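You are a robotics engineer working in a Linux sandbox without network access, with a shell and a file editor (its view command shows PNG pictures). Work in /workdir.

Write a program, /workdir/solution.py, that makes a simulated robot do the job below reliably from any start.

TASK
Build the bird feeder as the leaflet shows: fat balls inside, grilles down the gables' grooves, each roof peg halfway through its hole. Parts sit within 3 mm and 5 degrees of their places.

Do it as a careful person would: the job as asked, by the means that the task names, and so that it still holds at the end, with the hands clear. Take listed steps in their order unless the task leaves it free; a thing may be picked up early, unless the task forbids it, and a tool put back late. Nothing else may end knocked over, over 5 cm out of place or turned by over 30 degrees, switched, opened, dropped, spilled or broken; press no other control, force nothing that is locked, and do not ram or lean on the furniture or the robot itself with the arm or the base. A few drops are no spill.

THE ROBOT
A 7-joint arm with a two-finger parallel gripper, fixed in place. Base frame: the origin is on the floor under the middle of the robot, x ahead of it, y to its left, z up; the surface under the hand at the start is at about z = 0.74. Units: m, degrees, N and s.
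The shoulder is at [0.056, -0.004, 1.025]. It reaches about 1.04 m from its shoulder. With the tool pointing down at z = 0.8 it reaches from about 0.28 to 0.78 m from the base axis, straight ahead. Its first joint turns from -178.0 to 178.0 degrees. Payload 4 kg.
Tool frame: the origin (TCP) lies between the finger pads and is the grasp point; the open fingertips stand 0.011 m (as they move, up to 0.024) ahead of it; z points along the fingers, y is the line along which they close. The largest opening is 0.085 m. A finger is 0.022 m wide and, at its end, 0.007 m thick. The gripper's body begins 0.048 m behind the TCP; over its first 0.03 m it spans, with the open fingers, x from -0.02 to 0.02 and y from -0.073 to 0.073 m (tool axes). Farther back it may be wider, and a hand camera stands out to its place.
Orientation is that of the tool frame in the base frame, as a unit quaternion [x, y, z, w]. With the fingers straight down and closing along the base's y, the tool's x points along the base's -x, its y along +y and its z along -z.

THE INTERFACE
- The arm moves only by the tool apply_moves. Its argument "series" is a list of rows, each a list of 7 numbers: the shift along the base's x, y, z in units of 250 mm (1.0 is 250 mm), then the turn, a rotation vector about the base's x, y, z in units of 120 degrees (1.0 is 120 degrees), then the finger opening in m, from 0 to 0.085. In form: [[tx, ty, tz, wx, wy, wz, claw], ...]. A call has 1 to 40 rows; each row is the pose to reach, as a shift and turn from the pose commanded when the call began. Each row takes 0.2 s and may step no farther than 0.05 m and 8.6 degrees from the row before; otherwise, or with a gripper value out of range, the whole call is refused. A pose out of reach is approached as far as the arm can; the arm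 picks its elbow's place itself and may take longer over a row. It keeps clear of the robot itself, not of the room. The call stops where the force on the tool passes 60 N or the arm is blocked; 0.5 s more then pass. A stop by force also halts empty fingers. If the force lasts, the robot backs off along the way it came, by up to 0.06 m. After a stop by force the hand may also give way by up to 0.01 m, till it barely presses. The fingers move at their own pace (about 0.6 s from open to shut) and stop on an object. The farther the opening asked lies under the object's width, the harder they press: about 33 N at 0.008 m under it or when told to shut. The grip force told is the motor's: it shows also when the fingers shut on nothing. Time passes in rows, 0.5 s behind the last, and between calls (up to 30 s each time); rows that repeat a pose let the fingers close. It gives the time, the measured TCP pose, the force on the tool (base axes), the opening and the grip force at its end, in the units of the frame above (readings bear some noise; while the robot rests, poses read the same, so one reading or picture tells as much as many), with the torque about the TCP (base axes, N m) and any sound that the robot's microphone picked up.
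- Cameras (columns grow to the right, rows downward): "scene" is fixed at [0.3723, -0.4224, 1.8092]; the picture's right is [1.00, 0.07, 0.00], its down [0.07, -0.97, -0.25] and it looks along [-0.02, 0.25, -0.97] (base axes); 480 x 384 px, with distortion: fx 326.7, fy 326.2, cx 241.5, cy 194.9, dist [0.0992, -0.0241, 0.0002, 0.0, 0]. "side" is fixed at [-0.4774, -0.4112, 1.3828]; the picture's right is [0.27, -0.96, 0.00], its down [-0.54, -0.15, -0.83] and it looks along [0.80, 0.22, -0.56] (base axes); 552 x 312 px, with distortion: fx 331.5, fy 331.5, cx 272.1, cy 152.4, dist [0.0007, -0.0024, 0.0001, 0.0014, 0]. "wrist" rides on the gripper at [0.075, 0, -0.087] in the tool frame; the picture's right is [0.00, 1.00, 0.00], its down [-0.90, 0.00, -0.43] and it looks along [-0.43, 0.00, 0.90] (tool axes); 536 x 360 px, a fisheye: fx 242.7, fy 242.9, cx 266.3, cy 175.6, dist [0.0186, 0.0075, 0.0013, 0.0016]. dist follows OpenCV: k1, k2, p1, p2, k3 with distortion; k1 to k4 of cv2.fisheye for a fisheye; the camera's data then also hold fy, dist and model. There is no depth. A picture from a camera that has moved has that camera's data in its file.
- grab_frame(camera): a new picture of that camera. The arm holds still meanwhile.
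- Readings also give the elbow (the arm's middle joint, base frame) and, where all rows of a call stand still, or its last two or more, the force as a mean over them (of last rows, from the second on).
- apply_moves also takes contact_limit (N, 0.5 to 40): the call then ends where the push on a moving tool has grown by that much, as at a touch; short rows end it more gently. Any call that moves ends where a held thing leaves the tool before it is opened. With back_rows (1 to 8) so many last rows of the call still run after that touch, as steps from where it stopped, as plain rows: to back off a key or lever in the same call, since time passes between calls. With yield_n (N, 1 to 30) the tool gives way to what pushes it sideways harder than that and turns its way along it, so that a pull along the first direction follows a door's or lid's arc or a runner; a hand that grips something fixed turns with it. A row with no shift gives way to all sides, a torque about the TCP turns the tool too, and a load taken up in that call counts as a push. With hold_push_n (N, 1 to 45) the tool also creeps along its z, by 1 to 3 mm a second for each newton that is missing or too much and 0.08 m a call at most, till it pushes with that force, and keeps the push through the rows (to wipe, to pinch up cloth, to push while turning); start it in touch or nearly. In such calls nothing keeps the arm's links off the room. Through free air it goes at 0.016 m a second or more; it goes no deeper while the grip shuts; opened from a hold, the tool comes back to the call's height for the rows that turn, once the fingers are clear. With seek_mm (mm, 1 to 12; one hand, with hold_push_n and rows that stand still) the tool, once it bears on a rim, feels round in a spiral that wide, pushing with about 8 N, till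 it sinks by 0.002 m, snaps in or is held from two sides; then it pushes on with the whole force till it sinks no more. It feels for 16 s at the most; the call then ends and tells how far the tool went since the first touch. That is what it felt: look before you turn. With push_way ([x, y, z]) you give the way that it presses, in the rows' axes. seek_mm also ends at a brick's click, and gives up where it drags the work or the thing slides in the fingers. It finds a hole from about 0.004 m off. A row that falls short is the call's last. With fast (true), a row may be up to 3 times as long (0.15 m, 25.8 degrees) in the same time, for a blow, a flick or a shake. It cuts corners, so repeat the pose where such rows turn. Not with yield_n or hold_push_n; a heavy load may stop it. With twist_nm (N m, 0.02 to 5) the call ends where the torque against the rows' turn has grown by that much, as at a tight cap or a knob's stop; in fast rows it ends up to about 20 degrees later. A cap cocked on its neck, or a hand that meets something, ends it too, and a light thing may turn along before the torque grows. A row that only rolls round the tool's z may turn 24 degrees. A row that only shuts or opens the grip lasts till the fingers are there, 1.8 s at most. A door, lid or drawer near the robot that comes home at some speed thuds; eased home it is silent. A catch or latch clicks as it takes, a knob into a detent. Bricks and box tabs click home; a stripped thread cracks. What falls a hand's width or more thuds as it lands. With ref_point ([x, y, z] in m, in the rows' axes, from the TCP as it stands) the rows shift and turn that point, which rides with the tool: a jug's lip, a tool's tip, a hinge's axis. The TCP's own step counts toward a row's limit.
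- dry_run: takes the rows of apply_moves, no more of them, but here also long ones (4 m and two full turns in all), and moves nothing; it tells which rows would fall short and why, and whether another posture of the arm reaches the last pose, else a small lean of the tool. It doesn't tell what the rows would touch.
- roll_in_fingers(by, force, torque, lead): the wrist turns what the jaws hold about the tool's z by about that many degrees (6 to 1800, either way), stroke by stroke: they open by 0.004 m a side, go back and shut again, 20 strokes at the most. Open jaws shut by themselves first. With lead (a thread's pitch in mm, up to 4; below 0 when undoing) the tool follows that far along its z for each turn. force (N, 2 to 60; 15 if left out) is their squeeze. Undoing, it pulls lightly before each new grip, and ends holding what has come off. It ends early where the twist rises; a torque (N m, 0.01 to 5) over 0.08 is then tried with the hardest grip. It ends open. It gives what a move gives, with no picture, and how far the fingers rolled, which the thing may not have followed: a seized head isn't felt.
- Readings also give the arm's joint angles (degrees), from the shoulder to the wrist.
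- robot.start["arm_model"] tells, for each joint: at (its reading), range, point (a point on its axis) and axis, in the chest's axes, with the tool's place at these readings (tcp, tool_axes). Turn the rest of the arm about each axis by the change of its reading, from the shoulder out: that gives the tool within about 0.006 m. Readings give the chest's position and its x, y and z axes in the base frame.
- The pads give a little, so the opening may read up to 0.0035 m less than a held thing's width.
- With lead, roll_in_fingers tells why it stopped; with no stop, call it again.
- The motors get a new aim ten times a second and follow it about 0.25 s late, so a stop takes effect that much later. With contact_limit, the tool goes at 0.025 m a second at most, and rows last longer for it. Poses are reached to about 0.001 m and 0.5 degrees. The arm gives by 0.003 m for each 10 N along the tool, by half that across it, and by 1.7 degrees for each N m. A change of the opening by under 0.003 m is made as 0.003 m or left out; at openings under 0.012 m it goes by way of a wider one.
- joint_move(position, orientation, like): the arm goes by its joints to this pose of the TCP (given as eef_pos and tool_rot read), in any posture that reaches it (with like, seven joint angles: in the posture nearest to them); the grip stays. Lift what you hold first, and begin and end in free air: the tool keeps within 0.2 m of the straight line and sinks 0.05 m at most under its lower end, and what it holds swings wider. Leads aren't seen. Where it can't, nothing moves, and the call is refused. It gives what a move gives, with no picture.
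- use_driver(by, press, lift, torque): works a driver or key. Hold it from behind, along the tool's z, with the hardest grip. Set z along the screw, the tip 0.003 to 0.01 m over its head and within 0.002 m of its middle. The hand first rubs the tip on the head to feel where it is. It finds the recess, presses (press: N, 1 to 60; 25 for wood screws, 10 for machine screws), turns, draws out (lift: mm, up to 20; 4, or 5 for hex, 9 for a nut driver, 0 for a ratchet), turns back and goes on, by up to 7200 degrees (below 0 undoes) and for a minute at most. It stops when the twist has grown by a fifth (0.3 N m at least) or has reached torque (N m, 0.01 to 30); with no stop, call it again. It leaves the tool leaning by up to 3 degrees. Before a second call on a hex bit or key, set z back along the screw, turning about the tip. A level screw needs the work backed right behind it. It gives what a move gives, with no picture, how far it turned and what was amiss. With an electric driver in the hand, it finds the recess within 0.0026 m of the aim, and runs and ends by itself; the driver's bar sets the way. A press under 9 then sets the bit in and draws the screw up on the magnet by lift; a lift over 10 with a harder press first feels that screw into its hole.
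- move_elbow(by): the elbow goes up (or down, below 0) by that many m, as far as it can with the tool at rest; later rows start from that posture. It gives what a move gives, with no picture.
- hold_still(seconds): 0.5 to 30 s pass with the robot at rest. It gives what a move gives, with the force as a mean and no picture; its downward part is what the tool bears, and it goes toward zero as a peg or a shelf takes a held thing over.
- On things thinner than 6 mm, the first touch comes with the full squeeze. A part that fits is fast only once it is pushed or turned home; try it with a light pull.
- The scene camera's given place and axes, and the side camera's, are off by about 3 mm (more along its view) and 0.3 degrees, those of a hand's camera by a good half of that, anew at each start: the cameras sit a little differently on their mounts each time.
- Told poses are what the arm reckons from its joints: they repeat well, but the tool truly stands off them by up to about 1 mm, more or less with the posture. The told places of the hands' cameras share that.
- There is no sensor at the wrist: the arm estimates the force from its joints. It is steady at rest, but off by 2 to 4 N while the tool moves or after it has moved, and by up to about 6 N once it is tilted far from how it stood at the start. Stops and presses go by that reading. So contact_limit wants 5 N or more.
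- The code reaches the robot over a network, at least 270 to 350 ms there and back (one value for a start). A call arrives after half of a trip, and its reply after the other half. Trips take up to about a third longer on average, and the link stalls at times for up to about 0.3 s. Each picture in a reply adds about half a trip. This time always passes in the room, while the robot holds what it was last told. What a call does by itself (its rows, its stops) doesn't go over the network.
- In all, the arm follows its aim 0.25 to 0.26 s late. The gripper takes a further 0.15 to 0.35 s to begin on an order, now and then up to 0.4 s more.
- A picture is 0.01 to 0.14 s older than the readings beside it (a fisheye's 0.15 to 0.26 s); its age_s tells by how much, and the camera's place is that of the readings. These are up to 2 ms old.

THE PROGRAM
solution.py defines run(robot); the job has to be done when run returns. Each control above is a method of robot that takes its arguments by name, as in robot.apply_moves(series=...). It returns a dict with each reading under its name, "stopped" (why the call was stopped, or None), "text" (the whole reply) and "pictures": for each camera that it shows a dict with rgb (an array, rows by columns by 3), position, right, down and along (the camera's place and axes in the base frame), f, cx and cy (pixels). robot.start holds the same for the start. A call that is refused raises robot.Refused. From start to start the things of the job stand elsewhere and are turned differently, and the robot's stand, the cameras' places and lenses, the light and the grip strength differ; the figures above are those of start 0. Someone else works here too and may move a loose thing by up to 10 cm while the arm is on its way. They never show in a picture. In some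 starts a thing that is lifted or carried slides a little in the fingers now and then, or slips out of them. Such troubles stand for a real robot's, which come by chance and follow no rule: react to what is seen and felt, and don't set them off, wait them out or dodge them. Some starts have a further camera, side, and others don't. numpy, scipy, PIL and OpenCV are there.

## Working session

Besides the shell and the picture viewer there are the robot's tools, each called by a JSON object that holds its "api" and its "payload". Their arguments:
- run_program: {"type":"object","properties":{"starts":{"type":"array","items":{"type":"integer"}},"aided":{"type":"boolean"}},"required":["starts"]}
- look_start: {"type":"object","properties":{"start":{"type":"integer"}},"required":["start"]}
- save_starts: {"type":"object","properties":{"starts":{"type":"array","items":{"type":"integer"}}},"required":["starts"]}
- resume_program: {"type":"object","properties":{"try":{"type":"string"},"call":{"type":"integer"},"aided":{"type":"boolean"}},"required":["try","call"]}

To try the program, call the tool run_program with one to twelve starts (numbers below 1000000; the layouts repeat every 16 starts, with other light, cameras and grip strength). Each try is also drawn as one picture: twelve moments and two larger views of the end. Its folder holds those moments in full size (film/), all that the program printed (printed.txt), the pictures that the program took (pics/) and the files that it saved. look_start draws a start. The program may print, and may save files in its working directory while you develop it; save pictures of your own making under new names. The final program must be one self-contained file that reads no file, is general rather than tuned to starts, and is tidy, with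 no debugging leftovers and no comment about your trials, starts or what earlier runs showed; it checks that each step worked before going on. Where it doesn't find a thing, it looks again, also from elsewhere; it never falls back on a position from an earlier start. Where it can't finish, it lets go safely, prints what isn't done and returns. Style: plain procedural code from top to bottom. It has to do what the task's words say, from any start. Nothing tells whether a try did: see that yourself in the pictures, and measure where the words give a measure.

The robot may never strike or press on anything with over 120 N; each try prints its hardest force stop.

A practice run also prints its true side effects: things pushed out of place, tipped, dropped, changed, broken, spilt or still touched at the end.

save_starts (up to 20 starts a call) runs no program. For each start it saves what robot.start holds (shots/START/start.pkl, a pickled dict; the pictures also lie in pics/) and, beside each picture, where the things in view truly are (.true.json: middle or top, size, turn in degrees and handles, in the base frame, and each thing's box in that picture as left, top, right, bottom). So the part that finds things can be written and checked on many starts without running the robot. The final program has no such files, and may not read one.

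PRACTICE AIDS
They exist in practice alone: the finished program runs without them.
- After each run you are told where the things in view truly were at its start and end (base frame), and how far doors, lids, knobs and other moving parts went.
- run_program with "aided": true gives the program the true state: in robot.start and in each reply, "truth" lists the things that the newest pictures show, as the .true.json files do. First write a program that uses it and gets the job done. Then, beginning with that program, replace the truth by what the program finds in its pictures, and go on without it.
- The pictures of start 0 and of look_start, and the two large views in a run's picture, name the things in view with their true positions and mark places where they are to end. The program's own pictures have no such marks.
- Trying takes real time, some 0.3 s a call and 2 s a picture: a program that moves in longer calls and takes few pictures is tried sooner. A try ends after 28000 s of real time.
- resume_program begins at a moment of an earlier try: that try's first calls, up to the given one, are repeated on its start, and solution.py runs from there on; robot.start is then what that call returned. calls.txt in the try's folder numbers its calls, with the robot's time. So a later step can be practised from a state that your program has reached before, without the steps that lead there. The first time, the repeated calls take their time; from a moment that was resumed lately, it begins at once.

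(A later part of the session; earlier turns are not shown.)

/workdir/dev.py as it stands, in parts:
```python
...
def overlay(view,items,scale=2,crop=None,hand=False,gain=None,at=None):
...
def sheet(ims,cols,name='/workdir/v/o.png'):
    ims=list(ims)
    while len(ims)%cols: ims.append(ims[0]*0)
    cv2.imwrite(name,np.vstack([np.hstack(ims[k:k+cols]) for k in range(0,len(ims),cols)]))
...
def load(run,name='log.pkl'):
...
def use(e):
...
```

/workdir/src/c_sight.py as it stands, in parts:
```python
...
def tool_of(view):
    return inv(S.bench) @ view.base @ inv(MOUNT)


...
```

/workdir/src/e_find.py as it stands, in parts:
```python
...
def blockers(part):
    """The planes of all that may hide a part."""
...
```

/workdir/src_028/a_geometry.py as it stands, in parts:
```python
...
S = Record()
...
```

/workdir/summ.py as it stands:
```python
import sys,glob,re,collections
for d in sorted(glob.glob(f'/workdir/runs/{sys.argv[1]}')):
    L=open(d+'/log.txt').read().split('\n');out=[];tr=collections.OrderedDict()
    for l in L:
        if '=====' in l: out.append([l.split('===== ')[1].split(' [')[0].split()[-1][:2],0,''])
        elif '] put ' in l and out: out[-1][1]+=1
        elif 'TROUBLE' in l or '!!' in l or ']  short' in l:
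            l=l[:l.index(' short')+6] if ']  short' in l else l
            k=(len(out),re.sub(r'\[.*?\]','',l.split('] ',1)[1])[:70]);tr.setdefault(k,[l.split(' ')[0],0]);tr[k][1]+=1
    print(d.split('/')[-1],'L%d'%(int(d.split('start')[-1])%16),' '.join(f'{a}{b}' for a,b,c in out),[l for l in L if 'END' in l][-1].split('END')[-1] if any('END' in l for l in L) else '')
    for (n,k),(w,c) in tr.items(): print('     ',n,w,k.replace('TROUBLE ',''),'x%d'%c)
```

{"api": "run_program", "payload": {"starts": [1000,1001,1002,1003,1004,1005,1007,1008], "aided": true}}

```text
start 1000: the program ran to its end; ended at 1100 s after 538 calls; force stops 0; side effects: none; picture: runs/030_start1000/film.png
truly, at the start (base frame, m): green gable middle [0.827, -0.085, 0.832], turned -135.0 degrees; wire grille middle [0.742, -0.036, 0.792], turned -135.0 degrees; short roof peg middle [0.419, -0.211, 0.767], turned -135.0 degrees; long perch middle [0.534, -0.096, 0.767], turned -135.0 degrees; sunflower seed cup middle [0.865, -0.01, 0.763], turned 136.0 degrees; green gable middle [0.778, -0.135, 0.832], turned 45.0 degrees; wire grille middle [0.703, 0.003, 0.792], turned -135.0 degrees; short roof peg middle [0.387, -0.179, 0.767], turned -135.0 degrees; long perch middle [0.502, -0.064, 0.767], turned -135.0 degrees; peanut cup middle [0.512, 0.024, 0.761], turned 27.0 degrees; fat ball middle [0.329, -0.244, 0.781], turned -135.0 degrees; fat ball middle [0.272, -0.301, 0.781], turned -135.0 degrees; fat ball middle [0.199, -0.397, 0.776], turned 41.0 degrees; red feeder roof middle [0.371, -0.442, 0.78], turned -45.0 degrees
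truly, at the end (base frame, m): green gable middle [0.511, -0.317, 0.839], turned -135.0 degrees; wire grille middle [0.597, -0.276, 0.816], turned 45.0 degrees; short roof peg middle [0.635, -0.194, 0.9], turned 45.0 degrees; long perch middle [0.62, -0.302, 0.793], turned -135.0 degrees; sunflower seed cup middle [0.667, -0.162, 0.781], turned 160.0 degrees; green gable middle [0.636, -0.193, 0.838], turned 45.0 degrees; wire grille middle [0.553, -0.232, 0.816], turned -135.0 degrees; short roof peg middle [0.511, -0.317, 0.9], turned 45.0 degrees; long perch middle [0.527, -0.208, 0.793], turned -135.0 degrees; peanut cup middle [0.48, -0.347, 0.781], turned -49.0 degrees; fat ball middle [0.573, -0.255, 0.797], turned -75.0 degrees; fat ball middle [0.61, -0.218, 0.797], turned -15.0 degrees; fat ball middle [0.536, -0.292, 0.797], turned 10.0 degrees; red feeder roof middle [0.574, -0.255, 0.884], turned 45.0 degrees; joinery board middle [0.534, -0.216, 0.759], turned -135.0 degrees; feeder floor middle [0.573, -0.255, 0.776], turned -135.0 degrees
The feeder is built.

start 1001: the program ran to its end; ended at 1070 s after 522 calls; force stops 0; side effects: none; picture: runs/030_start1001/film.png
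truly, at the start (base frame, m): green gable middle [0.595, 0.375, 0.832], turned -90.0 degrees; wire grille middle [0.5, 0.349, 0.792], turned -90.0 degrees; short roof peg middle [0.395, -0.003, 0.767], turned -90.0 degrees; long perch middle [0.395, 0.16, 0.767], turned -90.0 degrees; sunflower seed cup middle [0.301, 0.441, 0.763], turned -91.0 degrees; green gable middle [0.595, 0.305, 0.832], turned 90.0 degrees; wire grille middle [0.445, 0.349, 0.792], turned -90.0 degrees; short roof peg middle [0.35, -0.003, 0.767], turned -90.0 degrees; long perch middle [0.35, 0.16, 0.767], turned -90.0 degrees; peanut cup middle [0.296, 0.123, 0.761], turned 171.0 degrees; fat ball middle [0.355, -0.09, 0.781], turned -90.0 degrees; fat ball middle [0.31, -0.159, 0.776], turned 101.0 degrees; fat ball middle [0.302, -0.333, 0.764], turned 123.0 degrees; red feeder roof middle [0.482, -0.237, 0.78], turned -5.0 degrees; feeder floor middle [0.535, 0.075, 0.776], turned -90.0 degrees; joinery board middle [0.48, 0.075, 0.759], turned -90.0 degrees
truly, at the end (base frame, m): green gable middle [0.535, -0.014, 0.838], turned -90.0 degrees; wire grille middle [0.566, 0.076, 0.816], turned -90.0 degrees; short roof peg middle [0.535, 0.166, 0.9], turned -90.0 degrees; long perch middle [0.601, 0.074, 0.793], turned -90.0 degrees; sunflower seed cup middle [0.535, 0.207, 0.781], turned 52.0 degrees; green gable middle [0.535, 0.164, 0.839], turned 90.0 degrees; wire grille middle [0.504, 0.076, 0.816], turned -90.0 degrees; short roof peg middle [0.535, -0.012, 0.9], turned -90.0 degrees; long perch middle [0.469, 0.076, 0.793], turned -90.0 degrees; peanut cup middle [0.535, -0.057, 0.781], turned 99.0 degrees; fat ball middle [0.535, 0.075, 0.797], turned -150.0 degrees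; fat ball middle [0.535, 0.127, 0.797], turned -111.0 degrees; fat ball middle [0.535, 0.023, 0.797], turned -27.0 degrees; red feeder roof middle [0.534, 0.075, 0.884], turned -90.0 degrees; joinery board middle [0.48, 0.075, 0.759], turned -90.0 degrees; feeder floor middle [0.535, 0.075, 0.776], turned -90.0 degrees
The feeder is built.

start 1002: the program ran to its end; ended at 2168 s after 939 calls; force stops 0; side effects: none; picture: runs/030_start1002/film.png
truly, at the start (base frame, m): green gable middle [0.545, 0.375, 0.832], turned -90.0 degrees; wire grille middle [0.45, 0.349, 0.792], turned -90.0 degrees; short roof peg middle [0.345, -0.003, 0.767], turned -90.0 degrees; long perch middle [0.345, 0.16, 0.767], turned -90.0 degrees; sunflower seed cup middle [0.297, 0.429, 0.767], turned 94.0 degrees; green gable middle [0.545, 0.305, 0.832], turned 90.0 degrees; wire grille middle [0.395, 0.349, 0.792], turned -90.0 degrees; short roof peg middle [0.3, -0.003, 0.767], turned -90.0 degrees; long perch middle [0.3, 0.16, 0.767], turned -90.0 degrees; peanut cup middle [0.235, 0.155, 0.755], turned 166.0 degrees; fat ball middle [0.305, -0.09, 0.781], turned -90.0 degrees; fat ball middle [0.305, -0.17, 0.781], turned -90.0 degrees; fat ball middle [0.242, -0.375, 0.764], turned -104.0 degrees; red feeder roof middle [0.475, -0.2, 0.78], turned 0.0 degrees; joinery board middle [0.43, 0.075, 0.759], turned -90.0 degrees; feeder floor middle [0.485, 0.075, 0.776], turned -90.0 degrees
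truly, at the end (base frame, m): green gable middle [0.485, -0.014, 0.838], turned -90.0 degrees; wire grille middle [0.516, 0.076, 0.816], turned 90.0 degrees; short roof peg middle [0.485, 0.166, 0.9], turned -90.0 degrees; long perch middle [0.552, 0.075, 0.793], turned 90.0 degrees; sunflower seed cup middle [0.486, 0.207, 0.781], turned 166.0 degrees; green gable middle [0.485, 0.164, 0.839], turned 90.0 degrees; wire grille middle [0.455, 0.076, 0.816], turned 90.0 degrees; short roof peg middle [0.485, -0.014, 0.9], turned -90.0 degrees; long perch middle [0.419, 0.076, 0.793], turned -90.0 degrees; peanut cup middle [0.485, -0.056, 0.781], turned 94.0 degrees; fat ball middle [0.485, 0.075, 0.797], turned -30.0 degrees; fat ball middle [0.485, 0.127, 0.797], turned 30.0 degrees; fat ball middle [0.485, 0.023, 0.797], turned 122.0 degrees; red feeder roof middle [0.485, 0.075, 0.884], turned 90.0 degrees; joinery board middle [0.43, 0.075, 0.759], turned -90.0 degrees; feeder floor middle [0.485, 0.075, 0.776], turned -90.0 degrees
Stopped: there is no way to grip the perch. Not done: perch, roof peg

start 1003: the program ran to its end; ended at 1050 s after 498 calls; force stops 0; side effects: none; picture: runs/030_start1003/film.png
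truly, at the start (base frame, m): green gable middle [0.495, 0.425, 0.832], turned -90.0 degrees; wire grille middle [0.4, 0.399, 0.792], turned -90.0 degrees; short roof peg middle [0.295, 0.047, 0.767], turned -90.0 degrees; long perch middle [0.295, 0.21, 0.767], turned -90.0 degrees; sunflower seed cup middle [0.199, 0.437, 0.762], turned -119.0 degrees; green gable middle [0.495, 0.355, 0.832], turned 90.0 degrees; wire grille middle [0.345, 0.399, 0.792], turned -90.0 degrees; short roof peg middle [0.25, 0.047, 0.767], turned -90.0 degrees; long perch middle [0.25, 0.21, 0.767], turned -90.0 degrees; peanut cup middle [0.453, 0.475, 0.767], turned -21.0 degrees; fat ball middle [0.255, -0.04, 0.781], turned -90.0 degrees; fat ball middle [0.255, -0.12, 0.781], turned -90.0 degrees; fat ball middle [0.193, -0.251, 0.764], turned -35.0 degrees; red feeder roof middle [0.425, -0.15, 0.78], turned 0.0 degrees; joinery board middle [0.38, 0.125, 0.759], turned -90.0 degrees; feeder floor middle [0.435, 0.125, 0.776], turned -90.0 degrees
truly, at the end (base frame, m): green gable middle [0.435, 0.037, 0.839], turned -90.0 degrees; wire grille middle [0.466, 0.127, 0.816], turned -90.0 degrees; short roof peg middle [0.435, 0.214, 0.9], turned -90.0 degrees; long perch middle [0.501, 0.126, 0.793], turned -90.0 degrees; sunflower seed cup middle [0.435, 0.256, 0.781], turned -51.0 degrees; green gable middle [0.435, 0.214, 0.838], turned 90.0 degrees; wire grille middle [0.404, 0.127, 0.816], turned -90.0 degrees; short roof peg middle [0.435, 0.038, 0.9], turned -90.0 degrees; long perch middle [0.369, 0.126, 0.793], turned -90.0 degrees; peanut cup middle [0.435, -0.007, 0.781], turned -52.0 degrees; fat ball middle [0.435, 0.125, 0.797], turned -31.0 degrees;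 fat ball middle [0.435, 0.177, 0.797], turned 41.0 degrees; fat ball middle [0.435, 0.073, 0.797], turned -170.0 degrees; red feeder roof middle [0.434, 0.125, 0.884], turned -90.0 degrees; joinery board middle [0.38, 0.125, 0.759], turned -90.0 degrees; feeder floor middle [0.435, 0.125, 0.776], turned -90.0 degrees
The feeder is built.

start 1004: the program ran to its end; ended at 1031 s after 502 calls; force stops 0; side effects: none; picture: runs/030_start1004/film.png
truly, at the start (base frame, m): green gable middle [0.686, -0.156, 0.832], turned -135.0 degrees; wire grille middle [0.6, -0.107, 0.792], turned -135.0 degrees; short roof peg middle [0.277, -0.281, 0.767], turned -135.0 degrees; long perch middle [0.392, -0.166, 0.767], turned -135.0 degrees; sunflower seed cup middle [0.574, 0.018, 0.767], turned -155.0 degrees; green gable middle [0.636, -0.205, 0.832], turned 45.0 degrees; wire grille middle [0.561, -0.068, 0.792], turned -135.0 degrees; short roof peg middle [0.245, -0.25, 0.767], turned -135.0 degrees; long perch middle [0.361, -0.134, 0.767], turned -135.0 degrees; peanut cup middle [0.483, 0.058, 0.763], turned 38.0 degrees; fat ball middle [0.187, -0.315, 0.781], turned -135.0 degrees; fat ball middle [0.131, -0.371, 0.781], turned -135.0 degrees; fat ball middle [0.074, -0.428, 0.781], turned -135.0 degrees; red feeder roof middle [0.23, -0.513, 0.78], turned -45.0 degrees; feeder floor middle [0.431, -0.326, 0.776], turned -135.0 degrees; joinery board middle [0.393, -0.287, 0.759], turned -135.0 degrees
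truly, at the end (base frame, m): green gable middle [0.369, -0.388, 0.838], turned -135.0 degrees; wire grille middle [0.455, -0.347, 0.816], turned 45.0 degrees; short roof peg middle [0.495, -0.262, 0.9], turned -135.0 degrees; long perch middle [0.478, -0.373, 0.793], turned -135.0 degrees; sunflower seed cup middle [0.526, -0.232, 0.781], turned 94.0 degrees; green gable middle [0.494, -0.263, 0.838], turned 45.0 degrees; wire grille middle [0.411, -0.303, 0.816], turned 45.0 degrees; short roof peg middle [0.369, -0.388, 0.9], turned -135.0 degrees; long perch middle [0.386, -0.279, 0.793], turned -135.0 degrees; peanut cup middle [0.338, -0.418, 0.781], turned -32.0 degrees; fat ball middle [0.431, -0.326, 0.797], turned -90.0 degrees; fat ball middle [0.468, -0.289, 0.797], turned -15.0 degrees; fat ball middle [0.395, -0.362, 0.797], turned 164.0 degrees; red feeder roof middle [0.432, -0.325, 0.884], turned 45.0 degrees; joinery board middle [0.393, -0.287, 0.759], turned -135.0 degrees; feeder floor middle [0.432, -0.326, 0.776], turned -135.0 degrees
The feeder is built.

start 1005: the program ran to its end; ended at 1446 s after 779 calls; force stops 0; side effects: none; picture: runs/030_start1005/film.png
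truly, at the start (base frame, m): green gable middle [0.721, -0.12, 0.832], turned -135.0 degrees; wire grille middle [0.636, -0.072, 0.792], turned -135.0 degrees; short roof peg middle [0.312, -0.246, 0.767], turned -135.0 degrees; long perch middle [0.428, -0.131, 0.767], turned -135.0 degrees; sunflower seed cup middle [0.563, 0.105, 0.767], turned 131.0 degrees; green gable middle [0.672, -0.17, 0.832], turned 45.0 degrees; wire grille middle [0.597, -0.033, 0.792], turned -135.0 degrees; short roof peg middle [0.281, -0.214, 0.767], turned -135.0 degrees; long perch middle [0.396, -0.099, 0.767], turned -135.0 degrees; peanut cup middle [0.735, -0.049, 0.767], turned 14.0 degrees; fat ball middle [0.275, -0.328, 0.776], turned -145.0 degrees; fat ball middle [0.166, -0.336, 0.781], turned -135.0 degrees; fat ball middle [0.053, -0.392, 0.776], turned 104.0 degrees; red feeder roof middle [0.265, -0.477, 0.78], turned -45.0 degrees; joinery board middle [0.428, -0.251, 0.759], turned -135.0 degrees; feeder floor middle [0.467, -0.29, 0.776], turned -135.0 degrees
truly, at the end (base frame, m): green gable middle [0.404, -0.353, 0.838], turned -135.0 degrees; wire grille middle [0.489, -0.311, 0.816], turned 45.0 degrees; short roof peg middle [0.529, -0.228, 0.9], turned -135.0 degrees; long perch middle [0.513, -0.338, 0.793], turned -135.0 degrees; sunflower seed cup middle [0.561, -0.197, 0.781], turned -169.0 degrees; green gable middle [0.529, -0.228, 0.838], turned 45.0 degrees; wire grille middle [0.446, -0.267, 0.816], turned -135.0 degrees; short roof peg middle [0.406, -0.351, 0.9], turned -135.0 degrees; long perch middle [0.42, -0.243, 0.793], turned 45.0 degrees; peanut cup middle [0.373, -0.384, 0.781], turned -53.0 degrees; fat ball middle [0.467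, -0.29, 0.797], turned 170.0 degrees; fat ball middle [0.503, -0.253, 0.797], turned -15.0 degrees; fat ball middle [0.43, -0.327, 0.797], turned 30.0 degrees; red feeder roof middle [0.467, -0.291, 0.884], turned -135.0 degrees; joinery board middle [0.428, -0.251, 0.759], turned -135.0 degrees; feeder floor middle [0.467, -0.29, 0.776], turned -135.0 degrees
The feeder is built.

start 1007: the program ran to its end; ended at 1149 s after 544 calls; force stops 0; side effects: none; picture: runs/030_start1007/film.png
truly, at the start (base frame, m): green gable middle [0.686, -0.085, 0.832], turned -135.0 degrees; wire grille middle [0.6, -0.036, 0.792], turned -135.0 degrees; short roof peg middle [0.277, -0.211, 0.767], turned -135.0 degrees; long perch middle [0.392, -0.096, 0.767], turned -135.0 degrees; sunflower seed cup middle [0.704, -0.011, 0.767], turned -24.0 degrees; green gable middle [0.636, -0.134, 0.832], turned 45.0 degrees; wire grille middle [0.561, 0.003, 0.792], turned -135.0 degrees; short roof peg middle [0.245, -0.179, 0.767], turned -135.0 degrees; long perch middle [0.361, -0.064, 0.767], turned -135.0 degrees; peanut cup middle [0.742, -0.077, 0.767], turned -113.0 degrees; fat ball middle [0.187, -0.244, 0.781], turned -135.0 degrees; fat ball middle [0.131, -0.301, 0.781], turned -135.0 degrees; fat ball middle [0.035, -0.34, 0.776], turned 111.0 degrees; red feeder roof middle [0.23, -0.442, 0.78], turned -45.0 degrees
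truly, at the end (base frame, m): green gable middle [0.369, -0.316, 0.838], turned -135.0 degrees; wire grille middle [0.454, -0.275, 0.816], turned 45.0 degrees; short roof peg middle [0.494, -0.191, 0.9], turned -135.0 degrees; long perch middle [0.478, -0.3, 0.793], turned 45.0 degrees; sunflower seed cup middle [0.525, -0.161, 0.781], turned 85.0 degrees; green gable middle [0.494, -0.192, 0.838], turned 45.0 degrees; wire grille middle [0.41, -0.231, 0.816], turned 45.0 degrees; short roof peg middle [0.37, -0.315, 0.9], turned -135.0 degrees; long perch middle [0.385, -0.208, 0.793], turned -135.0 degrees; peanut cup middle [0.339, -0.347, 0.781], turned -77.0 degrees; fat ball middle [0.431, -0.254, 0.797], turned -75.0 degrees; fat ball middle [0.468, -0.218, 0.797], turned -1.0 degrees; fat ball middle [0.395, -0.291, 0.797], turned 37.0 degrees; red feeder roof middle [0.431, -0.254, 0.884], turned 45.0 degrees; joinery board middle [0.393, -0.216, 0.759], turned -135.0 degrees; feeder floor middle [0.432, -0.255, 0.776], turned -135.0 degrees
The feeder is built.

start 1008: the program ran to its end; ended at 1319 s after 638 calls; force stops 0; side effects: none; picture: runs/030_start1008/film.png
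truly, at the start (base frame, m): green gable middle [0.651, -0.12, 0.832], turned -135.0 degrees; wire grille middle [0.565, -0.072, 0.792], turned -135.0 degrees; short roof peg middle [0.242, -0.246, 0.767], turned -135.0 degrees; long perch middle [0.357, -0.131, 0.767], turned -135.0 degrees; sunflower seed cup middle [0.675, -0.055, 0.767], turned -81.0 degrees; green gable middle [0.601, -0.17, 0.832], turned 45.0 degrees; wire grille middle [0.526, -0.033, 0.792], turned -135.0 degrees; short roof peg middle [0.21, -0.214, 0.767], turned -135.0 degrees; long perch middle [0.325, -0.099, 0.767], turned -135.0 degrees; peanut cup middle [0.4, 0.03, 0.767], turned 1.0 degrees; fat ball middle [0.152, -0.279, 0.781], turned -135.0 degrees; fat ball middle [0.063, -0.31, 0.776], turned 135.0 degrees; fat ball middle [-0.01, -0.402, 0.776], turned 77.0 degrees; red feeder roof middle [0.194, -0.477, 0.78], turned -45.0 degrees
truly, at the end (base frame, m): green gable middle [0.333, -0.352, 0.838], turned -135.0 degrees; wire grille middle [0.418, -0.311, 0.816], turned -135.0 degrees; short roof peg middle [0.46, -0.226, 0.9], turned -135.0 degrees; long perch middle [0.442, -0.337, 0.793], turned 45.0 degrees; sunflower seed cup middle [0.489, -0.197, 0.781], turned 40.0 degrees; green gable middle [0.459, -0.227, 0.839], turned 45.0 degrees; wire grille middle [0.375, -0.267, 0.816], turned 45.0 degrees; short roof peg middle [0.333, -0.352, 0.9], turned -135.0 degrees; long perch middle [0.349, -0.243, 0.793], turned 45.0 degrees; peanut cup middle [0.303, -0.383, 0.781], turned -71.0 degrees; fat ball middle [0.396, -0.29, 0.797], turned -60.0 degrees; fat ball middle [0.433, -0.253, 0.797], turned -152.0 degrees; fat ball middle [0.359, -0.327, 0.797], turned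 -73.0 degrees; red feeder roof middle [0.395, -0.289, 0.884], turned -135.0 degrees; joinery board middle [0.357, -0.251, 0.759], turned -135.0 degrees; feeder floor middle [0.396, -0.29, 0.776], turned -135.0 degrees
The feeder is built.
```

```bash
cd /workdir; python summ.py '030*' | cut -c1-140; for d in runs/030_*; do echo "== $(basename $d)"; grep 'FITTED roof peg\|pushed\|LAST roof peg\|located roof peg \[-\?[89]' $d/log.txt | sed 's/ yaw.* floor/ F/' | cut -c1-150; done
```

```text
030_start1000 L8 ga1 ga1 ba1 ba1 ba1 pe1 pe2 cu1 cu1 gr1 gr1 ro3 pe1 pe1 pe0 pe0  real 1056 cpu 104 clock 1099.6
030_start1001 L9 ga1 ga1 ba1 ba1 ba1 pe2 pe1 cu1 cu1 gr1 gr1 ro1 pe1 pe3 pe0 pe0  real 1033 cpu 94 clock 1069.4
030_start1002 L10 ga2 ga1 ba1 ba1 ba1 pe1 pe1 cu1 cu1 gr1 gr1 ro1 pe1 pe1 pe0 pe0  real 1752 cpu 288 clock 2167.9
      16 [515/135] the perch isn't where it was x4
      16 [566/155] there is no way to grip the perch x8
      16 [838/257]  short x4
      16 [840/257] the arm fell short x1
      16 [886/275] a perch wasn't found x1
030_start1003 L11 ga1 ga1 ba1 ba1 ba1 pe1 pe1 cu1 cu1 gr1 gr1 ro1 pe1 pe1 pe0 pe0  real 985 cpu 92 clock 1049.6
030_start1004 L12 ga4 ga2 ba1 ba1 ba1 pe1 pe1 cu1 cu2 gr1 gr1 ro1 pe1 pe1 pe0 pe0  real 995 cpu 99 clock 1030.5
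030_start1005 L13 ga7 ga6 ba1 ba1 ba1 pe1 pe1 cu1 cu19 gr1 gr1 ro1 pe2 pe3 pe0 pe0 pe0  real 1311 cpu 107 clock 1445.7
      9 [478/102] the peanut cup doesn't go in x1
030_start1007 L15 ga1 ga1 ba1 ba1 ba1 pe2 pe1 cu1 cu1 gr1 gr1 ro1 pe1 pe3 pe0 pe0  real 1076 cpu 97 clock 1149.2
030_start1008 L0 ga5 ga6 ba1 ba1 ba1 pe1 pe1 cu1 cu1 gr1 gr1 ro1 pe1 pe1 pe0 pe0  real 1176 cpu 150 clock 1318.8
      8 [327/87] the sunflower seed cup isn't where it was x1
      11 [463/130] a grille wasn't found x1
== 030_start1000
[476/124] pushed [-0.12 0.54 -0.09 0.07 0.24 0.12] [0.8, -0.1, 0.0]
[481/126] located roof peg [-88.28 -2.38 122.51 0.09 -0.02 -0.13] 0.64 0.74 vs truth [-0.5 -0.6 -1.5] yaw -180 tilt 0
[481/126] FITTED roof peg 0.9 0.1 TRUE [-87.8 -1.8 124.] F [-0.8 -2.7 0.]
[514/132] pushed [0.83 0.84 0.23 0.11 -0.25 -0.1] [-0.2, -1.5, 0.1]
[519/134] located roof peg [86.74 -2.28 123.14 0. -0.15 179.99] 0.6 0.59 vs truth [-0.1 0.7 -0.9] yaw 0 tilt 0
[519/134] FITTED roof peg 0.7 0.2 TRUE [86.9 -2.9 124.] F [-0.8 -2.7 0.]
[527/138] LAST roof peg [1.49 -0.11 -0.35 0. 0.06 -0.22] 0.49 TRUE [-87.8 -1.8 124.] F [-0.8 -2.7 0.]
[527/138] LAST roof peg [0.27 -0.28 -1. -0. -0.04 0.19] 0.55 TRUE [86.9 -2.9 124.] F [-0.8 -2.7 0.]
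== 030_start1001
[439/117] pushed [0.09 0.33 -0.12 -0.11 0.03 -0.14] [1.3, 1.3, 0.8]
[444/119] located roof peg [-87.89 -2.8 123.13 0.05 -0.14 0.11] 0.68 0.71 vs truth [0.5 -1.7 -0.9] yaw -0 tilt 1
[444/119] FITTED roof peg 2.4 0.4 TRUE [-88.4 -1.1 124.] F [-1.4 -0.9 0.]
[498/128] pushed [0.24 0.44 0.27 -0.09 0.02 -0.13] [1.0, 0.9, 0.9]
[503/130] located roof peg [86.13 -1.63 123.9  0.49 0.11 -179.84] 0.64 0.62 vs truth [0.6 -1. -0.1] yaw -180 tilt 0
[503/130] FITTED roof peg 2.0 0.4 TRUE [85.6 -0.6 124.] F [-1.4 -0.9 0.]
[511/134] LAST roof peg [-1.53 -0.46 -1.16 0. -0. -0.05] 0.54 TRUE [-92.4 -1.1 124.] F [-1.4 -0.9 0.]
[511/134] LAST roof peg [-1.7 -0.28 -1.56 0. 0.13 -0.17] 0.5 TRUE [85.6 -0.6 124.] F [-1.4 -0.9 0.]
== 030_start1002
[457/117] pushed [0.14 0.56 0.13 0.09 -0.06 -0.22] [-0.4, 0.1, 0.4]
[463/119] located roof peg [-89.86 -2.25 123.7 0.17 -0.14 0.02] 0.51 0.5 vs truth [0.8 0.1 -0.3] yaw -0 tilt 3
[463/119] FITTED roof peg 2.0 0.3 TRUE [-90.7 -2.3 124.] F [-1.7 -2.2 0.]
[493/125] pushed [-0.85 0.25 0.02 0.11 -0.29 0.2] [-0.3, -1.5, 1.0]
[498/127] located roof peg [87.06 -2.21 123.53 -0.07 -0.3 179.8] 0.55 0.53 vs truth [-0.2 -0.1 -0.5] yaw 180 tilt 0
[498/127] FITTED roof peg 0.5 0.2 TRUE [87.3 -2.1 124.] F [-1.7 -2.2 0.]
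[506/131] LAST roof peg [-1.46 -0.17 -0.91 -0. -0.04 0.09] 0.43 TRUE [-92.7 -2.3 124.] F [-1.7 -2.2 0.]
[506/131] LAST roof peg [-0.43 -0.11 -1.18 0. 0.04 0.] 0.39 TRUE [87.3 -2.1 124.] F [-1.7 -2.2 0.]
== 030_start1003
[434/115] pushed [0.34 0.9 -0.29 0.05 -0.07 0.08] [0.1, 0.1, 0.7]
[440/117] located roof peg [-87.13 -2.71 121.79 0.13 0. -0.12] 0.62 0.67 vs truth [-0.2 -0.5 -2.2] yaw -0 tilt 0
[440/117] FITTED roof peg 0.6 0.6 TRUE [-86.9 -2.2 124.] F [2.1 -1.7 0.]
[444/119] located roof peg [80.75 -186.17 -11.08 0.  -0. -179.69] 0.62 0.61 vs truth [-0.3 0.1 -2.1] yaw -180 tilt 0
[474/123] pushed [0.06 0.19 0.38 0.2 -0.16 0.17] [-0.2, -0.6, 0.2]
[479/125] located roof peg [88.28 -1.12 121.99 -0.13 -0.19 179.83] 0.62 0.63 vs truth [-0.8 0.1 -2.] yaw 180 tilt 0
[479/125] FITTED roof peg 1.2 0.4 TRUE [89. -1.2 124.] F [2.1 -1.7 0.]
[487/129] LAST roof peg [-0.64 -0.17 -0.15 0. -0.24 0.19] 0.55 TRUE [-86.9 -2.2 124.] F [2.1 -1.7 0.]
[487/129] LAST roof peg [-1.2 -0.14 -0.59 -0. 0.14 -0.54] 0.52 TRUE [89. -1.2 124.] F [2.1 -1.7 0.]
== 030_start1004
[442/117] pushed [0.33 -0.19 -0.48 0.11 -0.07 0.09] [0.3, 1.5, -0.4]
[447/119] located roof peg [-86.95 -0.93 122.58 0.11 -0.08 0.24] 0.67 0.73 vs truth [-0.1 0.2 -1.4] yaw 0 tilt 1
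[447/119] FITTED roof peg 1.6 0.1 TRUE [-86.9 -1.2 124.] F [1.5 -0.2 0.]
[478/125] pushed [-0.31 0.14 -0.01 0.07 0.01 0.06] [0.7, -2.0, 0.1]
[483/127] located roof peg [89.37 -0.08 123.04 0.23 0.2 -179.75] 0.7 0.71 vs truth [-0.5 0.5 -1.] yaw -180 tilt 0
[483/127] FITTED roof peg 0.5 0.2 TRUE [89.9 -0.6 124.] F [1.5 -0.2 0.]
[491/131] LAST roof peg [-1.59 -0.12 -0.57 0. -0.27 0.12] 0.57 TRUE [-88.3 -1.2 124.] F [1.5 -0.2 0.]
[491/131] LAST roof peg [-0.28 -0.07 -1.15 -0. 0.21 -0.11] 0.52 TRUE [89.9 -0.6 124.] F [1.5 -0.2 0.]
== 030_start1005
[660/144] pushed [-0.12 0.43 -0.12 -0. -0.48 0.18] [-0.6, 0.2, 2.6]
[665/146] located roof peg [-83.8 -2.3 123.06 0.  0.13 0.48] 0.58 0.71 vs truth [0.3 -0.7 -0.9] yaw 0 tilt 1
[665/146] FITTED roof peg 0.7 0.2 TRUE [-84.1 -1.6 124.] F [1.5 -0.7 0.]
[721/155] pushed [0.89 0.64 0.34 0.16 -0.27 -0.11] [-1.4, -0.7, 2.5]
[726/157] located roof peg [86.83 -1.58 123.5  0.53 0.01 -179.93] 0.67 0.68 vs truth [-0.2 -0.3 -0.5] yaw 180 tilt 0
[726/157] FITTED roof peg 3.2 0.4 TRUE [87.1 -1.3 124.] F [0.8 -1.4 0.]
[731/157] pushed [0.68 0.6 -0.17 -0.02 0.28 -0.25] [-0.3, -0.6, 3.4]
[736/159] located roof peg [87.45 -1.66 123.64 0.04 -0.01 179.61] 0.69 0.63 vs truth [0.4 -0.3 -0.4] yaw 180 tilt 0
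[736/159] FITTED roof peg 2.6 0.5 TRUE [87.1 -1.3 124.] F [0.8 -1.4 0.]
[744/163] LAST roof peg [0.59 -0.35 -0.93 -0. 0. 0.24] 0.53 TRUE [-86.9 -1.6 124.] F [0.8 -1.4 0.]
[744/163] LAST roof peg [-2.74 -0.42 -1.27 -0. 0.16 -0.28] 0.57 TRUE [87.1 -1.3 124.] F [0.8 -1.4 0.]
[757/169] located roof peg [87.07 -1.49 124.06 -0.13 -0.02 179.72] 0.73 0.74 vs truth [0. -0.2 0.1] yaw 180 tilt 0
[757/169] FITTED roof peg 2.9 0.2 TRUE [87.1 -1.3 124.] F [0.8 -1.4 0.]
[762/169] pushed [-0.79 -0.79 -0.34 0.31 -0.18 -0.16] [-0.7, -0.3, 1.8]
[767/171] located roof peg [87. -1.55 123.29 -0.08 0.01 179.86] 0.68 0.7 vs truth [-0.1 -0.2 -0.7] yaw 180 tilt 0
[767/171] FITTED roof peg 3.2 0.2 TRUE [87.1 -1.3 124.] F [0.8 -1.4 0.]
[772/171] pushed [-0.85 -0.29 -0.53 -0.19 -0.15 0.05] [-0.8, 0.7, 3.2]
[777/173] located roof peg [87.66 -1.42 124.14 0.02 -0.01 179.65] 0.62 0.61 vs truth [0.6 -0.1 0.1] yaw 180 tilt 0
[777/173] FITTED roof peg 2.4 0.5 TRUE [87.1 -1.3 124.] F [0.8 -1.4 0.]
== 030_start1007
[463/132] pushed [0.02 0.37 -0.2 0.06 0.06 0.23] [0.2, 1.6, 0.8]
[468/134] located roof peg [-88.48 -1.8 122.68 0.01 -0.05 -0.01] 0.65 0.7 vs truth [0.4 -1.2 -1.3] yaw -0 tilt 1
[468/134] FITTED roof peg 1.3 0.3 TRUE [-88.9 -0.6 124.] F [-0.5 0.3 0.]
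[520/143] pushed [0.31 0.55 0.12 0.04 0.13 -0.06] [0.6, -0.2, -0.7]
[525/145] located roof peg [84.81 -1.27 123.29 0.37 0.03 -179.91] 0.65 0.61 vs truth [-0.3 -1. -0.7] yaw 180 tilt 0
[525/145] FITTED roof peg 2.2 0.3 TRUE [85.1 -0.3 124.] F [-1.2 1. 0.]
[533/149] LAST roof peg [-1.15 -0.49 -0.9 0. -0.17 0.18] 0.53 TRUE [-90.3 -0.6 124.] F [-1.2 1. 0.]
[533/149] LAST roof peg [-1.89 -0.45 -1.26 0. 0.2 -0.26] 0.49 TRUE [85.1 -0.3 124.] F [-1.2 1. 0.]
== 030_start1008
[577/160] pushed [0.41 0.21 0.4 -0.06 -0.16 0.05] [0.5, 0.2, 0.2]
[582/162] located roof peg [-85.79 -1.81 122.52 0.09 -0.1 0.] 0.63 0.67 vs truth [0.6 -0.3 -1.5] yaw -0 tilt 1
[582/162] FITTED roof peg 1.8 0.3 TRUE [-86.3 -1.5 124.] F [1.3 -1.4 0.]
[612/168] pushed [-0.03 0.31 -0.2 0.14 0.03 -0.19] [0.7, 1.9, 0.1]
[617/170] located roof peg [90.08 -1.88 122.61 -0.13 -0.15 179.98] 0.67 0.66 vs truth [0.4 0.2 -1.4] yaw 180 tilt 0
[617/170] FITTED roof peg 0.7 0.1 TRUE [89.7 -2.1 124.] F [1.3 -1.4 0.]
[626/174] LAST roof peg [-1.96 -0.13 -0.59 0. -0.21 0.34] 0.55 TRUE [-89.2 -1.5 124.] F [1.3 -1.4 0.]
[626/174] LAST roof peg [-0.35 -0.17 -1.31 0. 0.17 -0.17] 0.5 TRUE [89.7 -2.1 124.] F [1.3 -1.4 0.]
```

```bash
cd /workdir; grep -h "LAST perch\|LAST .*cup" runs/030*/log.txt runs/025*/log.txt | sed 's/.*LAST //; s/ TRUE.*//' | awk '{printf "%s %s | ", $1, $NF} NR%8==0 {print ""}'; echo; sed -n '/LAST perch/,$p' runs/030*1002/log.txt | grep -v candidate | head -14 | cut -c1-170; sed -n '/===== peanut/,/===== grille/p' runs/030*1005/log.txt | grep -v "site\| gable \[" | cut -c1-170 | head -36
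```

```text
perch 0.0 | perch 0.0 | sunflower 0.59 | peanut 0.88 | perch 0.0 | perch 0.0 | sunflower 0.51 | peanut 0.87 | 
perch 0.0 | perch 0.0 | sunflower 0.46 | peanut 0.9 | perch 0.0 | perch 0.0 | sunflower 0.42 | peanut 0.87 | 
perch 0.0 | perch 0.0 | sunflower 0.53 | peanut 0.89 | perch 0.0 | perch 0.0 | sunflower 0.46 | peanut 0.87 | 
perch 0.0 | perch 0.0 | sunflower 0.53 | peanut 0.87 | perch 0.0 | perch 0.0 | sunflower 0.52 | peanut 0.86 | 
perch 0.0 | perch 0.0 | sunflower 0.48 | peanut 0.91 | perch 0.0 | perch 0.0 | sunflower 0.56 | peanut 0.91 | 
perch 0.0 | perch 0.0 | sunflower 0.59 | peanut 0.92 | perch 0.0 | perch 0.0 | sunflower 0.45 | peanut 0.84 | 
perch 0.0 | perch 0.0 | sunflower 0.69 | peanut 0.89 | perch 0.0 | perch 0.0 | sunflower 0.51 | peanut 0.89 | 
perch 0.0 | perch 0.0 | sunflower 0.52 | peanut 0.89 | perch 0.0 | perch 0.0 | sunflower 0.67 | peanut 0.92 | 
perch 0.0 | perch 0.0 | sunflower 0.43 | peanut 0.86 | perch 0.0 | perch 0.0 | sunflower 0.6 | peanut 0.9 | 
perch 0.0 | perch 0.0 | sunflower 0.46 | peanut 0.87 | 
[506/131] LAST perch [0. 0. 0. 0. 0. 0.] 0.0 TRUE [-1.8 64.8 17.] yaw -180 tilt 0 floor [-1.7 -2.2 0.]
[506/131] LAST perch [0. 0. 0. 0. 0. 0.] 0.0 TRUE [-2.6 -68.2 17.] yaw 0 tilt 0 floor [-1.7 -2.2 0.]
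[506/131] LAST sunflower seed cup [-0.46 0.37 -0.42 0.02 0. 0.01] 0.46 TRUE [-133.7 -1.4 5.] yaw -104 tilt 0 floor [-1.7 -2.2 0.]
[506/131] LAST peanut cup [-0.87 -0.22 0.03 0. 0.02 -0.01] 0.9 TRUE [129.3 -2.1 5.] yaw -176 tilt 0 floor [-1.7 -2.2 0.]
[506/131] LAST roof peg [-1.46 -0.17 -0.91 -0. -0.04 0.09] 0.43 TRUE [-92.7 -2.3 124.] yaw 0 tilt 2 floor [-1.7 -2.2 0.]
[506/131] LAST roof peg [-0.43 -0.11 -1.18 0. 0.04 0.] 0.39 TRUE [87.3 -2.1 124.] yaw 0 tilt 0 floor [-1.7 -2.2 0.]
[506/131] ===== perch [0. 66. 17.] call 506 real 990 cpu 95 clock 1054.4
[510/133]  loose [-1.34 64.87 16.52 0.19 0.19 -0.14] 0.71 plain 0.71
[510/133] located perch [-1.41 64.97 17.23 0.19 0. -0.12] 0.71 0.73 vs truth [0.3 0.2 0.2] yaw 180 tilt 0
[510/133] site [0.03 -0.2 -0.03 0. 0. -0.05] 0.6 253
[510/133]  gable [-0.93 0.8 -0.11 -0.01 -0.11 0.15] 0.55
[510/133]  gable [0.39 0.56 0.06 -0.01 0.07 0.07] 0.55
[510/133] FITTED perch 1.3 0.0 TRUE [-1.8 64.8 17.] yaw -180 tilt 0 floor [-1.7 -2.2 0.]
[510/133] ===== perch [0. -66. 17.] call 510 real 997 cpu 95 clock 1063.7
[339/79] ===== peanut cup [132. 0. 5.] call 339 real 663 cpu 80 clock 631.5
[343/81]  loose [-358.46 16.97 -8.69 0.23 0.73 0.15] 0.72 plain 0.71
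[343/81] located peanut cup [-358.31 16.93 -8.72 0.  0.  -0.03] 0.71 0.75 vs truth [0.8 -0.2 0.3] yaw -149 tilt 0
[343/81] plan 28.5 [216. 40. -0.] 56
[345/82] last look [-0.64 -0.37 -0.52 0.08 -0.07 0.01] 0.68 vs truth [0.2 -0.6 -0.2] yaw -149 tilt 0
[348/82] gripped 40.0 24.6 [0.19 0.71 -0.15 0.19 0.06 -0.07]
[352/83] grip [-0.31 -0.42 -0.2 0.01 -0.02 -0.] 0.46 [-2.96 -0.72 2.63 0.19 -0.36 -0.28] 0.58 vs truth [-0.2 -0.2 -0.5] yaw -113 tilt 0
[354/84] grip [0.05 0.33 0. -0.01 0.03 -0.] 0.56 [0.43 0.46 -0.52 -0.12 0.23 -0.54] 0.57 vs truth [-3. -2.2 -1.] yaw -113 tilt 0
[359/84]  lined [-0.23 0.47 6.35] [0.08 0.29 -0.12]
[360/84]  stop stopped in row 4: the of 4 limit 6 [-0.9, -0.2, -0.3] [-0.07, -0.39, -0.11]
[360/84] put 0 4.51 [0.05 0.47 4.55] [0.08 0.29 -0.12] [-0.9, -0.2, -0.3] True False
[366/84]  lined [0.03 -0.76 6.35] [0.08 0.29 -0.12]
[367/84]  stop stopped in row 4: the of 4 limit 6 [-1.1, 0.7, 0.6] [-0.53, -0.39, 0.03]
[367/84] put 1 4.31 [-0.4 -0.05 4.35] [0.08 0.29 -0.12] [-1.1, 0.7, 0.6] True False
[369/84]  lined [-0.1 -0.27 6.48] [-0.01 0.41 -0.12]
[370/84]  stop stopped in row 4: the of 4 limit 6 [-1.1, -0.4, -0.9] [-0.13, -0.28, 0.05]
[370/84] put 2 4.51 [0.01 -0.17 4.55] [0.08 0.29 -0.12] [-1.1, -0.4, -0.9] True False
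[372/84]  lined [-0.32 0.13 6.05] [0.08 0.29 -0.12]
[374/85] grip [-0.05 0.09 -0.06 -0.02 0. 0.01] 0.53 [0.23 0.33 -0.84 -0.31 -0.54 -0.5] 0.52 vs truth [-3.8 -2.3 -0.5] yaw -113 tilt 0
[375/85]  stop stopped in row 5: the of 9 limit 6 [-1.2, 0.8, -0.8] [-0.35, -0.29, -0.24]
[375/85] put 3 4.21 [-0.18 0.27 4.25] [0.08 0.29 -0.12] [-1.2, 0.8, -0.8] False False
[381/85]  lined [0.65 0.12 9.66] [0.06 0.3 -0.13]
[383/86] grip [-0.15 0.12 -0.13 -0.02 -0.04 0.02] 0.53 [-3.36 -1. 2.92 -0.85 -0.88 0.9] 0.56 vs truth [-3.6 -2.3 -0.9] yaw -113 tilt 1
[384/86]  stop stopped in row 5: the of 9 limit 6 [-1.2, 0.9, 0.0] [-0.22, -0.19, -0.09]
[384/86] put 4 4.12 [0.22 -0.16 4.17] [0.06 0.3 -0.13] [-1.2, 0.9, 0.0] False False
[387/87] grip [-0.06 0.26 -0.06 -0. 0.02 -0.01] 0.55 [0.33 0.29 -0.48 -0.05 0.86 -0.72] 0.56 vs truth [-3.2 -2.8 0.2] yaw -113 tilt 1
[388/87]  lined [0.06 0.05 9.61] [-0.03 0.31 -0.13]
[390/88] grip [-0.15 0.1 -0.13 -0.02 -0.03 0.01] 0.53 [0.87 0.19 -2.02 -0.33 -0.32 -0.33] 0.52 vs truth [-3.4 -2.6 -0.6] yaw -113 tilt 1
[391/88]  stop stopped in row 5: the of 9 limit 6 [0.2, 0.8, 0.0] [-0.29, -0.17, 0.02]
[391/88] put 5 4.06 [0.13 0.16 4.1] [0.08 0.3 -0.16] [0.2, 0.8, 0.0] False False
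[393/88]  lined [-0.09 -0.17 9.43] [-0.08 0.33 -0.13]
[395/89] grip [-0.15 0.11 -0.12 -0.02 -0.03 0.02] 0.55 [0.39 0.29 -1.3 -0.33 -0.36 0.33] 0.55 vs truth [-3.8 -2.3 -0.6] yaw -113 tilt 1
[396/89]  stop stopped in row 4: the of 9 limit 6 [-0.6, 0.9, -0.4] [-0.25, -0.17, -0.01]
[396/89] put 6 4.37 [-0.05 0.28 4.4] [0.06 0.22 -0.05] [-0.6, 0.9, -0.4] False False
[401/89]  lined [0.12 0.24 9.51] [0.03 0.32 -0.16]
[403/90] grip [-0.14 0.11 -0.12 -0.02 -0.03 0.02] 0.54 [0.56 0.17 -1.27 0. -0.08 0.34] 0.53 vs truth [-3.9 -2.2 -0.8] yaw -113 tilt 1
```

```bash
cd /workdir; cat > t_grips.py <<'E'
import glob,re,numpy as np,collections
rows=collections.defaultdict(list)
for d in sorted(glob.glob('runs/02[2-8]*')+glob.glob('runs/030*')):
    kind=None
    for l in open(d+'/log.txt'):
        if '=====' in l: kind=l.split('===== ')[1].split(' [')[0]
        m=re.match(r'\[(\d+)/(\d+)\] grip \[(.*?)\] ([\d.]+) \[(.*?)\] ([\d.]+) vs truth \[(.*?)\] yaw (\S+) tilt (\S+)',l)
        if m:
            s,b=float(m[4]),float(m[6]);sl=np.array(m[5].split(),float);t=np.array(m[7].split(),float)
            if b>1.15*s+0.03 and kind!='grille': rows[kind].append((d[5:8]+d[13:],m[2],s,b,sl.round(1),t,m[9]))
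for k,v in rows.items():
    print(k,len(v))
    for r in v[:22]:
        if np.linalg.norm(r[4][:3])>1.5 or np.linalg.norm(r[4][3:])>2: print('  ',*r)
E
python t_grips.py | cut -c1-120
```

```text
fat ball 18
   022t322 42 0.42 0.52 [-1.7 -0.   2.1 -0.  -0.   0. ] [-0.1  0.5 -0.4] 17
   022t324 42 0.24 0.5 [-0.8  0.3  4.8 -0.   0.  -0. ] [1.  0.4 2.8] 17
   022t326 50 0.24 0.56 [-4.5  0.   3.8  0.   0.   0. ] [1.6 1.4 4.1] 160
   022t327 50 0.2 0.63 [-5.8  0.1  3.2  0.   0.   0. ] [3.6 1.1 4.7] 17
   022t327 52 0.32 0.43 [-11.9   0.    9.4   0.   -0.   -0. ] [-1.  -0.5  0.2] 17
   022t331 47 0.37 0.46 [-1.8  0.1  2.2  0.   0.  -0. ] [0.2 0.2 0.8] 27
   022t332 42 0.42 0.52 [-2.9  0.   2.6  0.  -0.  -0. ] [-0.4  1.  -0.2] 17
   022t332 43 0.36 0.45 [-3.1 -0.1  2.8  0.  -0.   0. ] [ 0.4  0.5 -0.3] 17
   023t402 41 0.36 0.64 [-3.2  0.   4.2  0.  -0.  -0. ] [-0.8  3.1  3.1] 17
   023t407 34 0.49 0.61 [-2.   0.1  2.3 -0.   0.  -0. ] [-0.2  0.6  0.7] 1
   023t407 42 0.29 0.59 [-6.3  0.2  3.9 -0.  -0.  -0. ] [-3.3  2.7  4.3] 18
   025t610 42 0.36 0.58 [-4.   0.2  4.1  0.   0.   0. ] [-1.4  2.2  3.2] 18
   025t612 47 0.31 0.46 [-4.5  0.   4.5  0.   0.   0. ] [-2.5  0.8  4.2] 18
   025t616 49 0.4 0.62 [-2.3 -0.   3.8  0.  -0.  -0. ] [0.9 2.1 2.7] 16
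   025t617 33 0.49 0.69 [-0.4  0.1  3.6 -0.   0.   0. ] [-0.4 -0.8  2.9] 1
   025t618 33 0.42 0.53 [-2.3  0.1  1.6  0.  -0.   0. ] [ 0.4  0.4 -1. ] 0
   025t618 41 0.47 0.6 [-2.   0.2  2.5 -0.  -0.  -0. ] [-0.1  0.5 -0.1] 17
   030t1005 43 0.38 0.5 [-2.5  0.2  2.3 -0.  -0.  -0. ] [-0.1  1.   2.6] 17
sunflower seed cup 6
   022t322 73 0.53 0.69 [-2.  -0.3  2.1  0.2 -3.5 -0.3] [-0.1  0.2 -0.5] 2
   022t335 72 0.51 0.65 [-2.6 -0.3  1.4  0.5 -2.9  0.1] [-0.3 -0.1 -0.7] 0
   023t402 78 0.33 0.72 [ 0.8  0.   4.  -0.7 -3.7 -0.3] [1.6 1.2 2.4] 2
   023t405 73 0.69 0.83 [-3.1  0.1  1.3 -0.7 -9.1  0.7] [ 0.5  0.6 -0.5] 3
   023t411 73 0.5 0.64 [-1.4 -0.3  1.1  0.3 -4.6 -0.1] [ 1.5 -0.9 -0.4] 4
   028t814 55 0.48 0.79 [-3.1  0.2  2.   0.1  2.2 -0.1] [-0.6  0.7 -0.8] 90
gable 6
   022t331 31 0.4 0.59 [-0.1 -0.3 13.9  0.   0.1 -0. ] [-0.  -0.9 12.9] 0
   023t404 27 0.58 0.71 [ 1.  -0.   3.9  0.3 -0.4  0.1] [ 0.7 -0.4  0.2] 0
   023t408 25 0.44 0.71 [ 1.9 -0.   3.7  0.1 -0.5  0.1] [ 0.7 -0.3  3.1] 0
   025t614 17 0.5 0.73 [ 1.5 -0.3 16.   0.   0.8 -0.1] [ 1.3  0.8 13.2] 0
   025t614 26 0.39 0.52 [ 0.8 -0.1  5.6 -0.1  0.6  0. ] [-0.   0.1  2.4] 0
   028t812 23 0.53 0.73 [-0.8 -0.2 12.8  0.1  0.1 -0.2] [2.1 0.1 9. ] 0
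peanut cup 13
   022t331 86 0.28 0.67 [ 0.6 -0.   4.7 -0.3 -4.4 -0.2] [-1.2 -0.1  3.9] 4
   022t332 87 0.49 0.69 [-2.  -0.1  1.8  0.  -3.8 -0.5] [-0.3 -0.4 -1. ] 3
   022t335 93 0.56 0.69 [-2.8  0.   2.  -0.3 -2.3 -0.5] [0.5 0.1 0.6] 0
   025t609 81 0.53 0.71 [-0.2  0.2  2.8 -0.4 -3.4  0.3] [-1.1 -0.4  1.2] 3
   025t612 87 0.13 0.7 [ 6.5  0.4 14.4  0.7  2.1  0.4] [-1.7 -0.9 15.4] 1
   025t614 81 0.54 0.74 [-0.6 -0.1  3.4 -0.5 -3.  -0.2] [-1.5 -0.1  1.4] 2
   025t618 81 0.5 0.64 [-2.9  0.1  1.6 -0.8 -0.2  0.1] [-0.2 -0.5 -1.5] 1
   028t813 64 0.58 0.7 [-2.7  0.   2.7  0.2 -1.2  0.2] [-1.  -1.2 -0.2] 0
   028t814 68 0.56 0.68 [-3.6  0.3  3.3 -0.9 -0.5  0.6] [ 0.9  1.6 -0.3] 1
   028t815 86 0.46 0.71 [-0.2  0.   3.4 -0.4 -4.5 -0.3] [-0.9 -0.2  2.2] 4
   030t1003 80 0.36 0.66 [-0.8  0.1  5.9 -0.1 -3.9  0.1] [-0.3  0.8  2.7] 3
   030t1004 81 0.51 0.63 [-3.4  0.   2.9 -0.2  0.3  0.1] [0.5 1.  0.1] 1
   030t1005 83 0.46 0.58 [-3.  -0.7  2.6  0.2 -0.4 -0.3] [-0.2 -0.2 -0.5] 0
roof 6
   022t332 115 0.51 0.65 [-1.5 -0.1 -1.2 -0.1 -5.6  0.2] [ 1.2  0.7 -0.2] 6
   025t609 119 0.34 0.58 [-1.3 -0.  -1.1 -0.1 -9.  -0.1] [-0.3 -0.5 -1.1] 5
   025t609 123 0.26 0.66 [-0.7  0.1  0.5 -0.  -9.5  0.3] [-0.2 -0.4  0.5] 5
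   025t612 117 0.56 0.68 [ 0.3 -0.2  3.1 -0.2  4.   0.1] [ 0.2 -0.2  1.7] 1
   025t618 111 0.35 0.57 [-2.2 -0.1 -1.  -0.2 -9.5  0. ] [-1.2  0.7 -1.5] 5
   030t1000 114 0.22 0.6 [-0.2 -0.2 -0.8 -0.   8.8 -0. ] [0.4 0.2 1.5] 6
roof peg 7
   025t611 118 0.31 0.44 [-2.4 -0.2 -0.1 -0.   0.8  0.3] [-0.8  0.2 -0.8] 5
   025t613 131 0.34 0.65 [-2.2  0.2 -0.3  0.   0.2 -0.1] [-1.2  0.3 -3.1] 23
   025t615 115 0.59 0.71 [-2.  -0.2 -0.1 -0.   0.9  0.2] [-0.6  0.7 -1.5] 5
   025t618 127 0.45 0.58 [-2.1 -0.   0.2 -0.1  0.4  0.2] [ 0.3 -0.3 -2.1] 2
```

```bash
cd /workdir; cat > t_v3.py <<'E'
from dev import *
L=load('030*1005');ims=[]
e=L[82];use(e);k=S.held.kind;v=e['view'];T=tool_of(v)@S.grip
ims.append(overlay(v,[(k,T,blockers(S.held))],4,crop=(520,420)))
e=L[83];use(e);v=e['view'];T=tool_of(v)@S.grip
ims.append(overlay(v,[(k,T,blockers(S.held))],4,crop=(520,420)))
sheet(ims,2)
E
python t_v3.py
```

```text
(no output)
```

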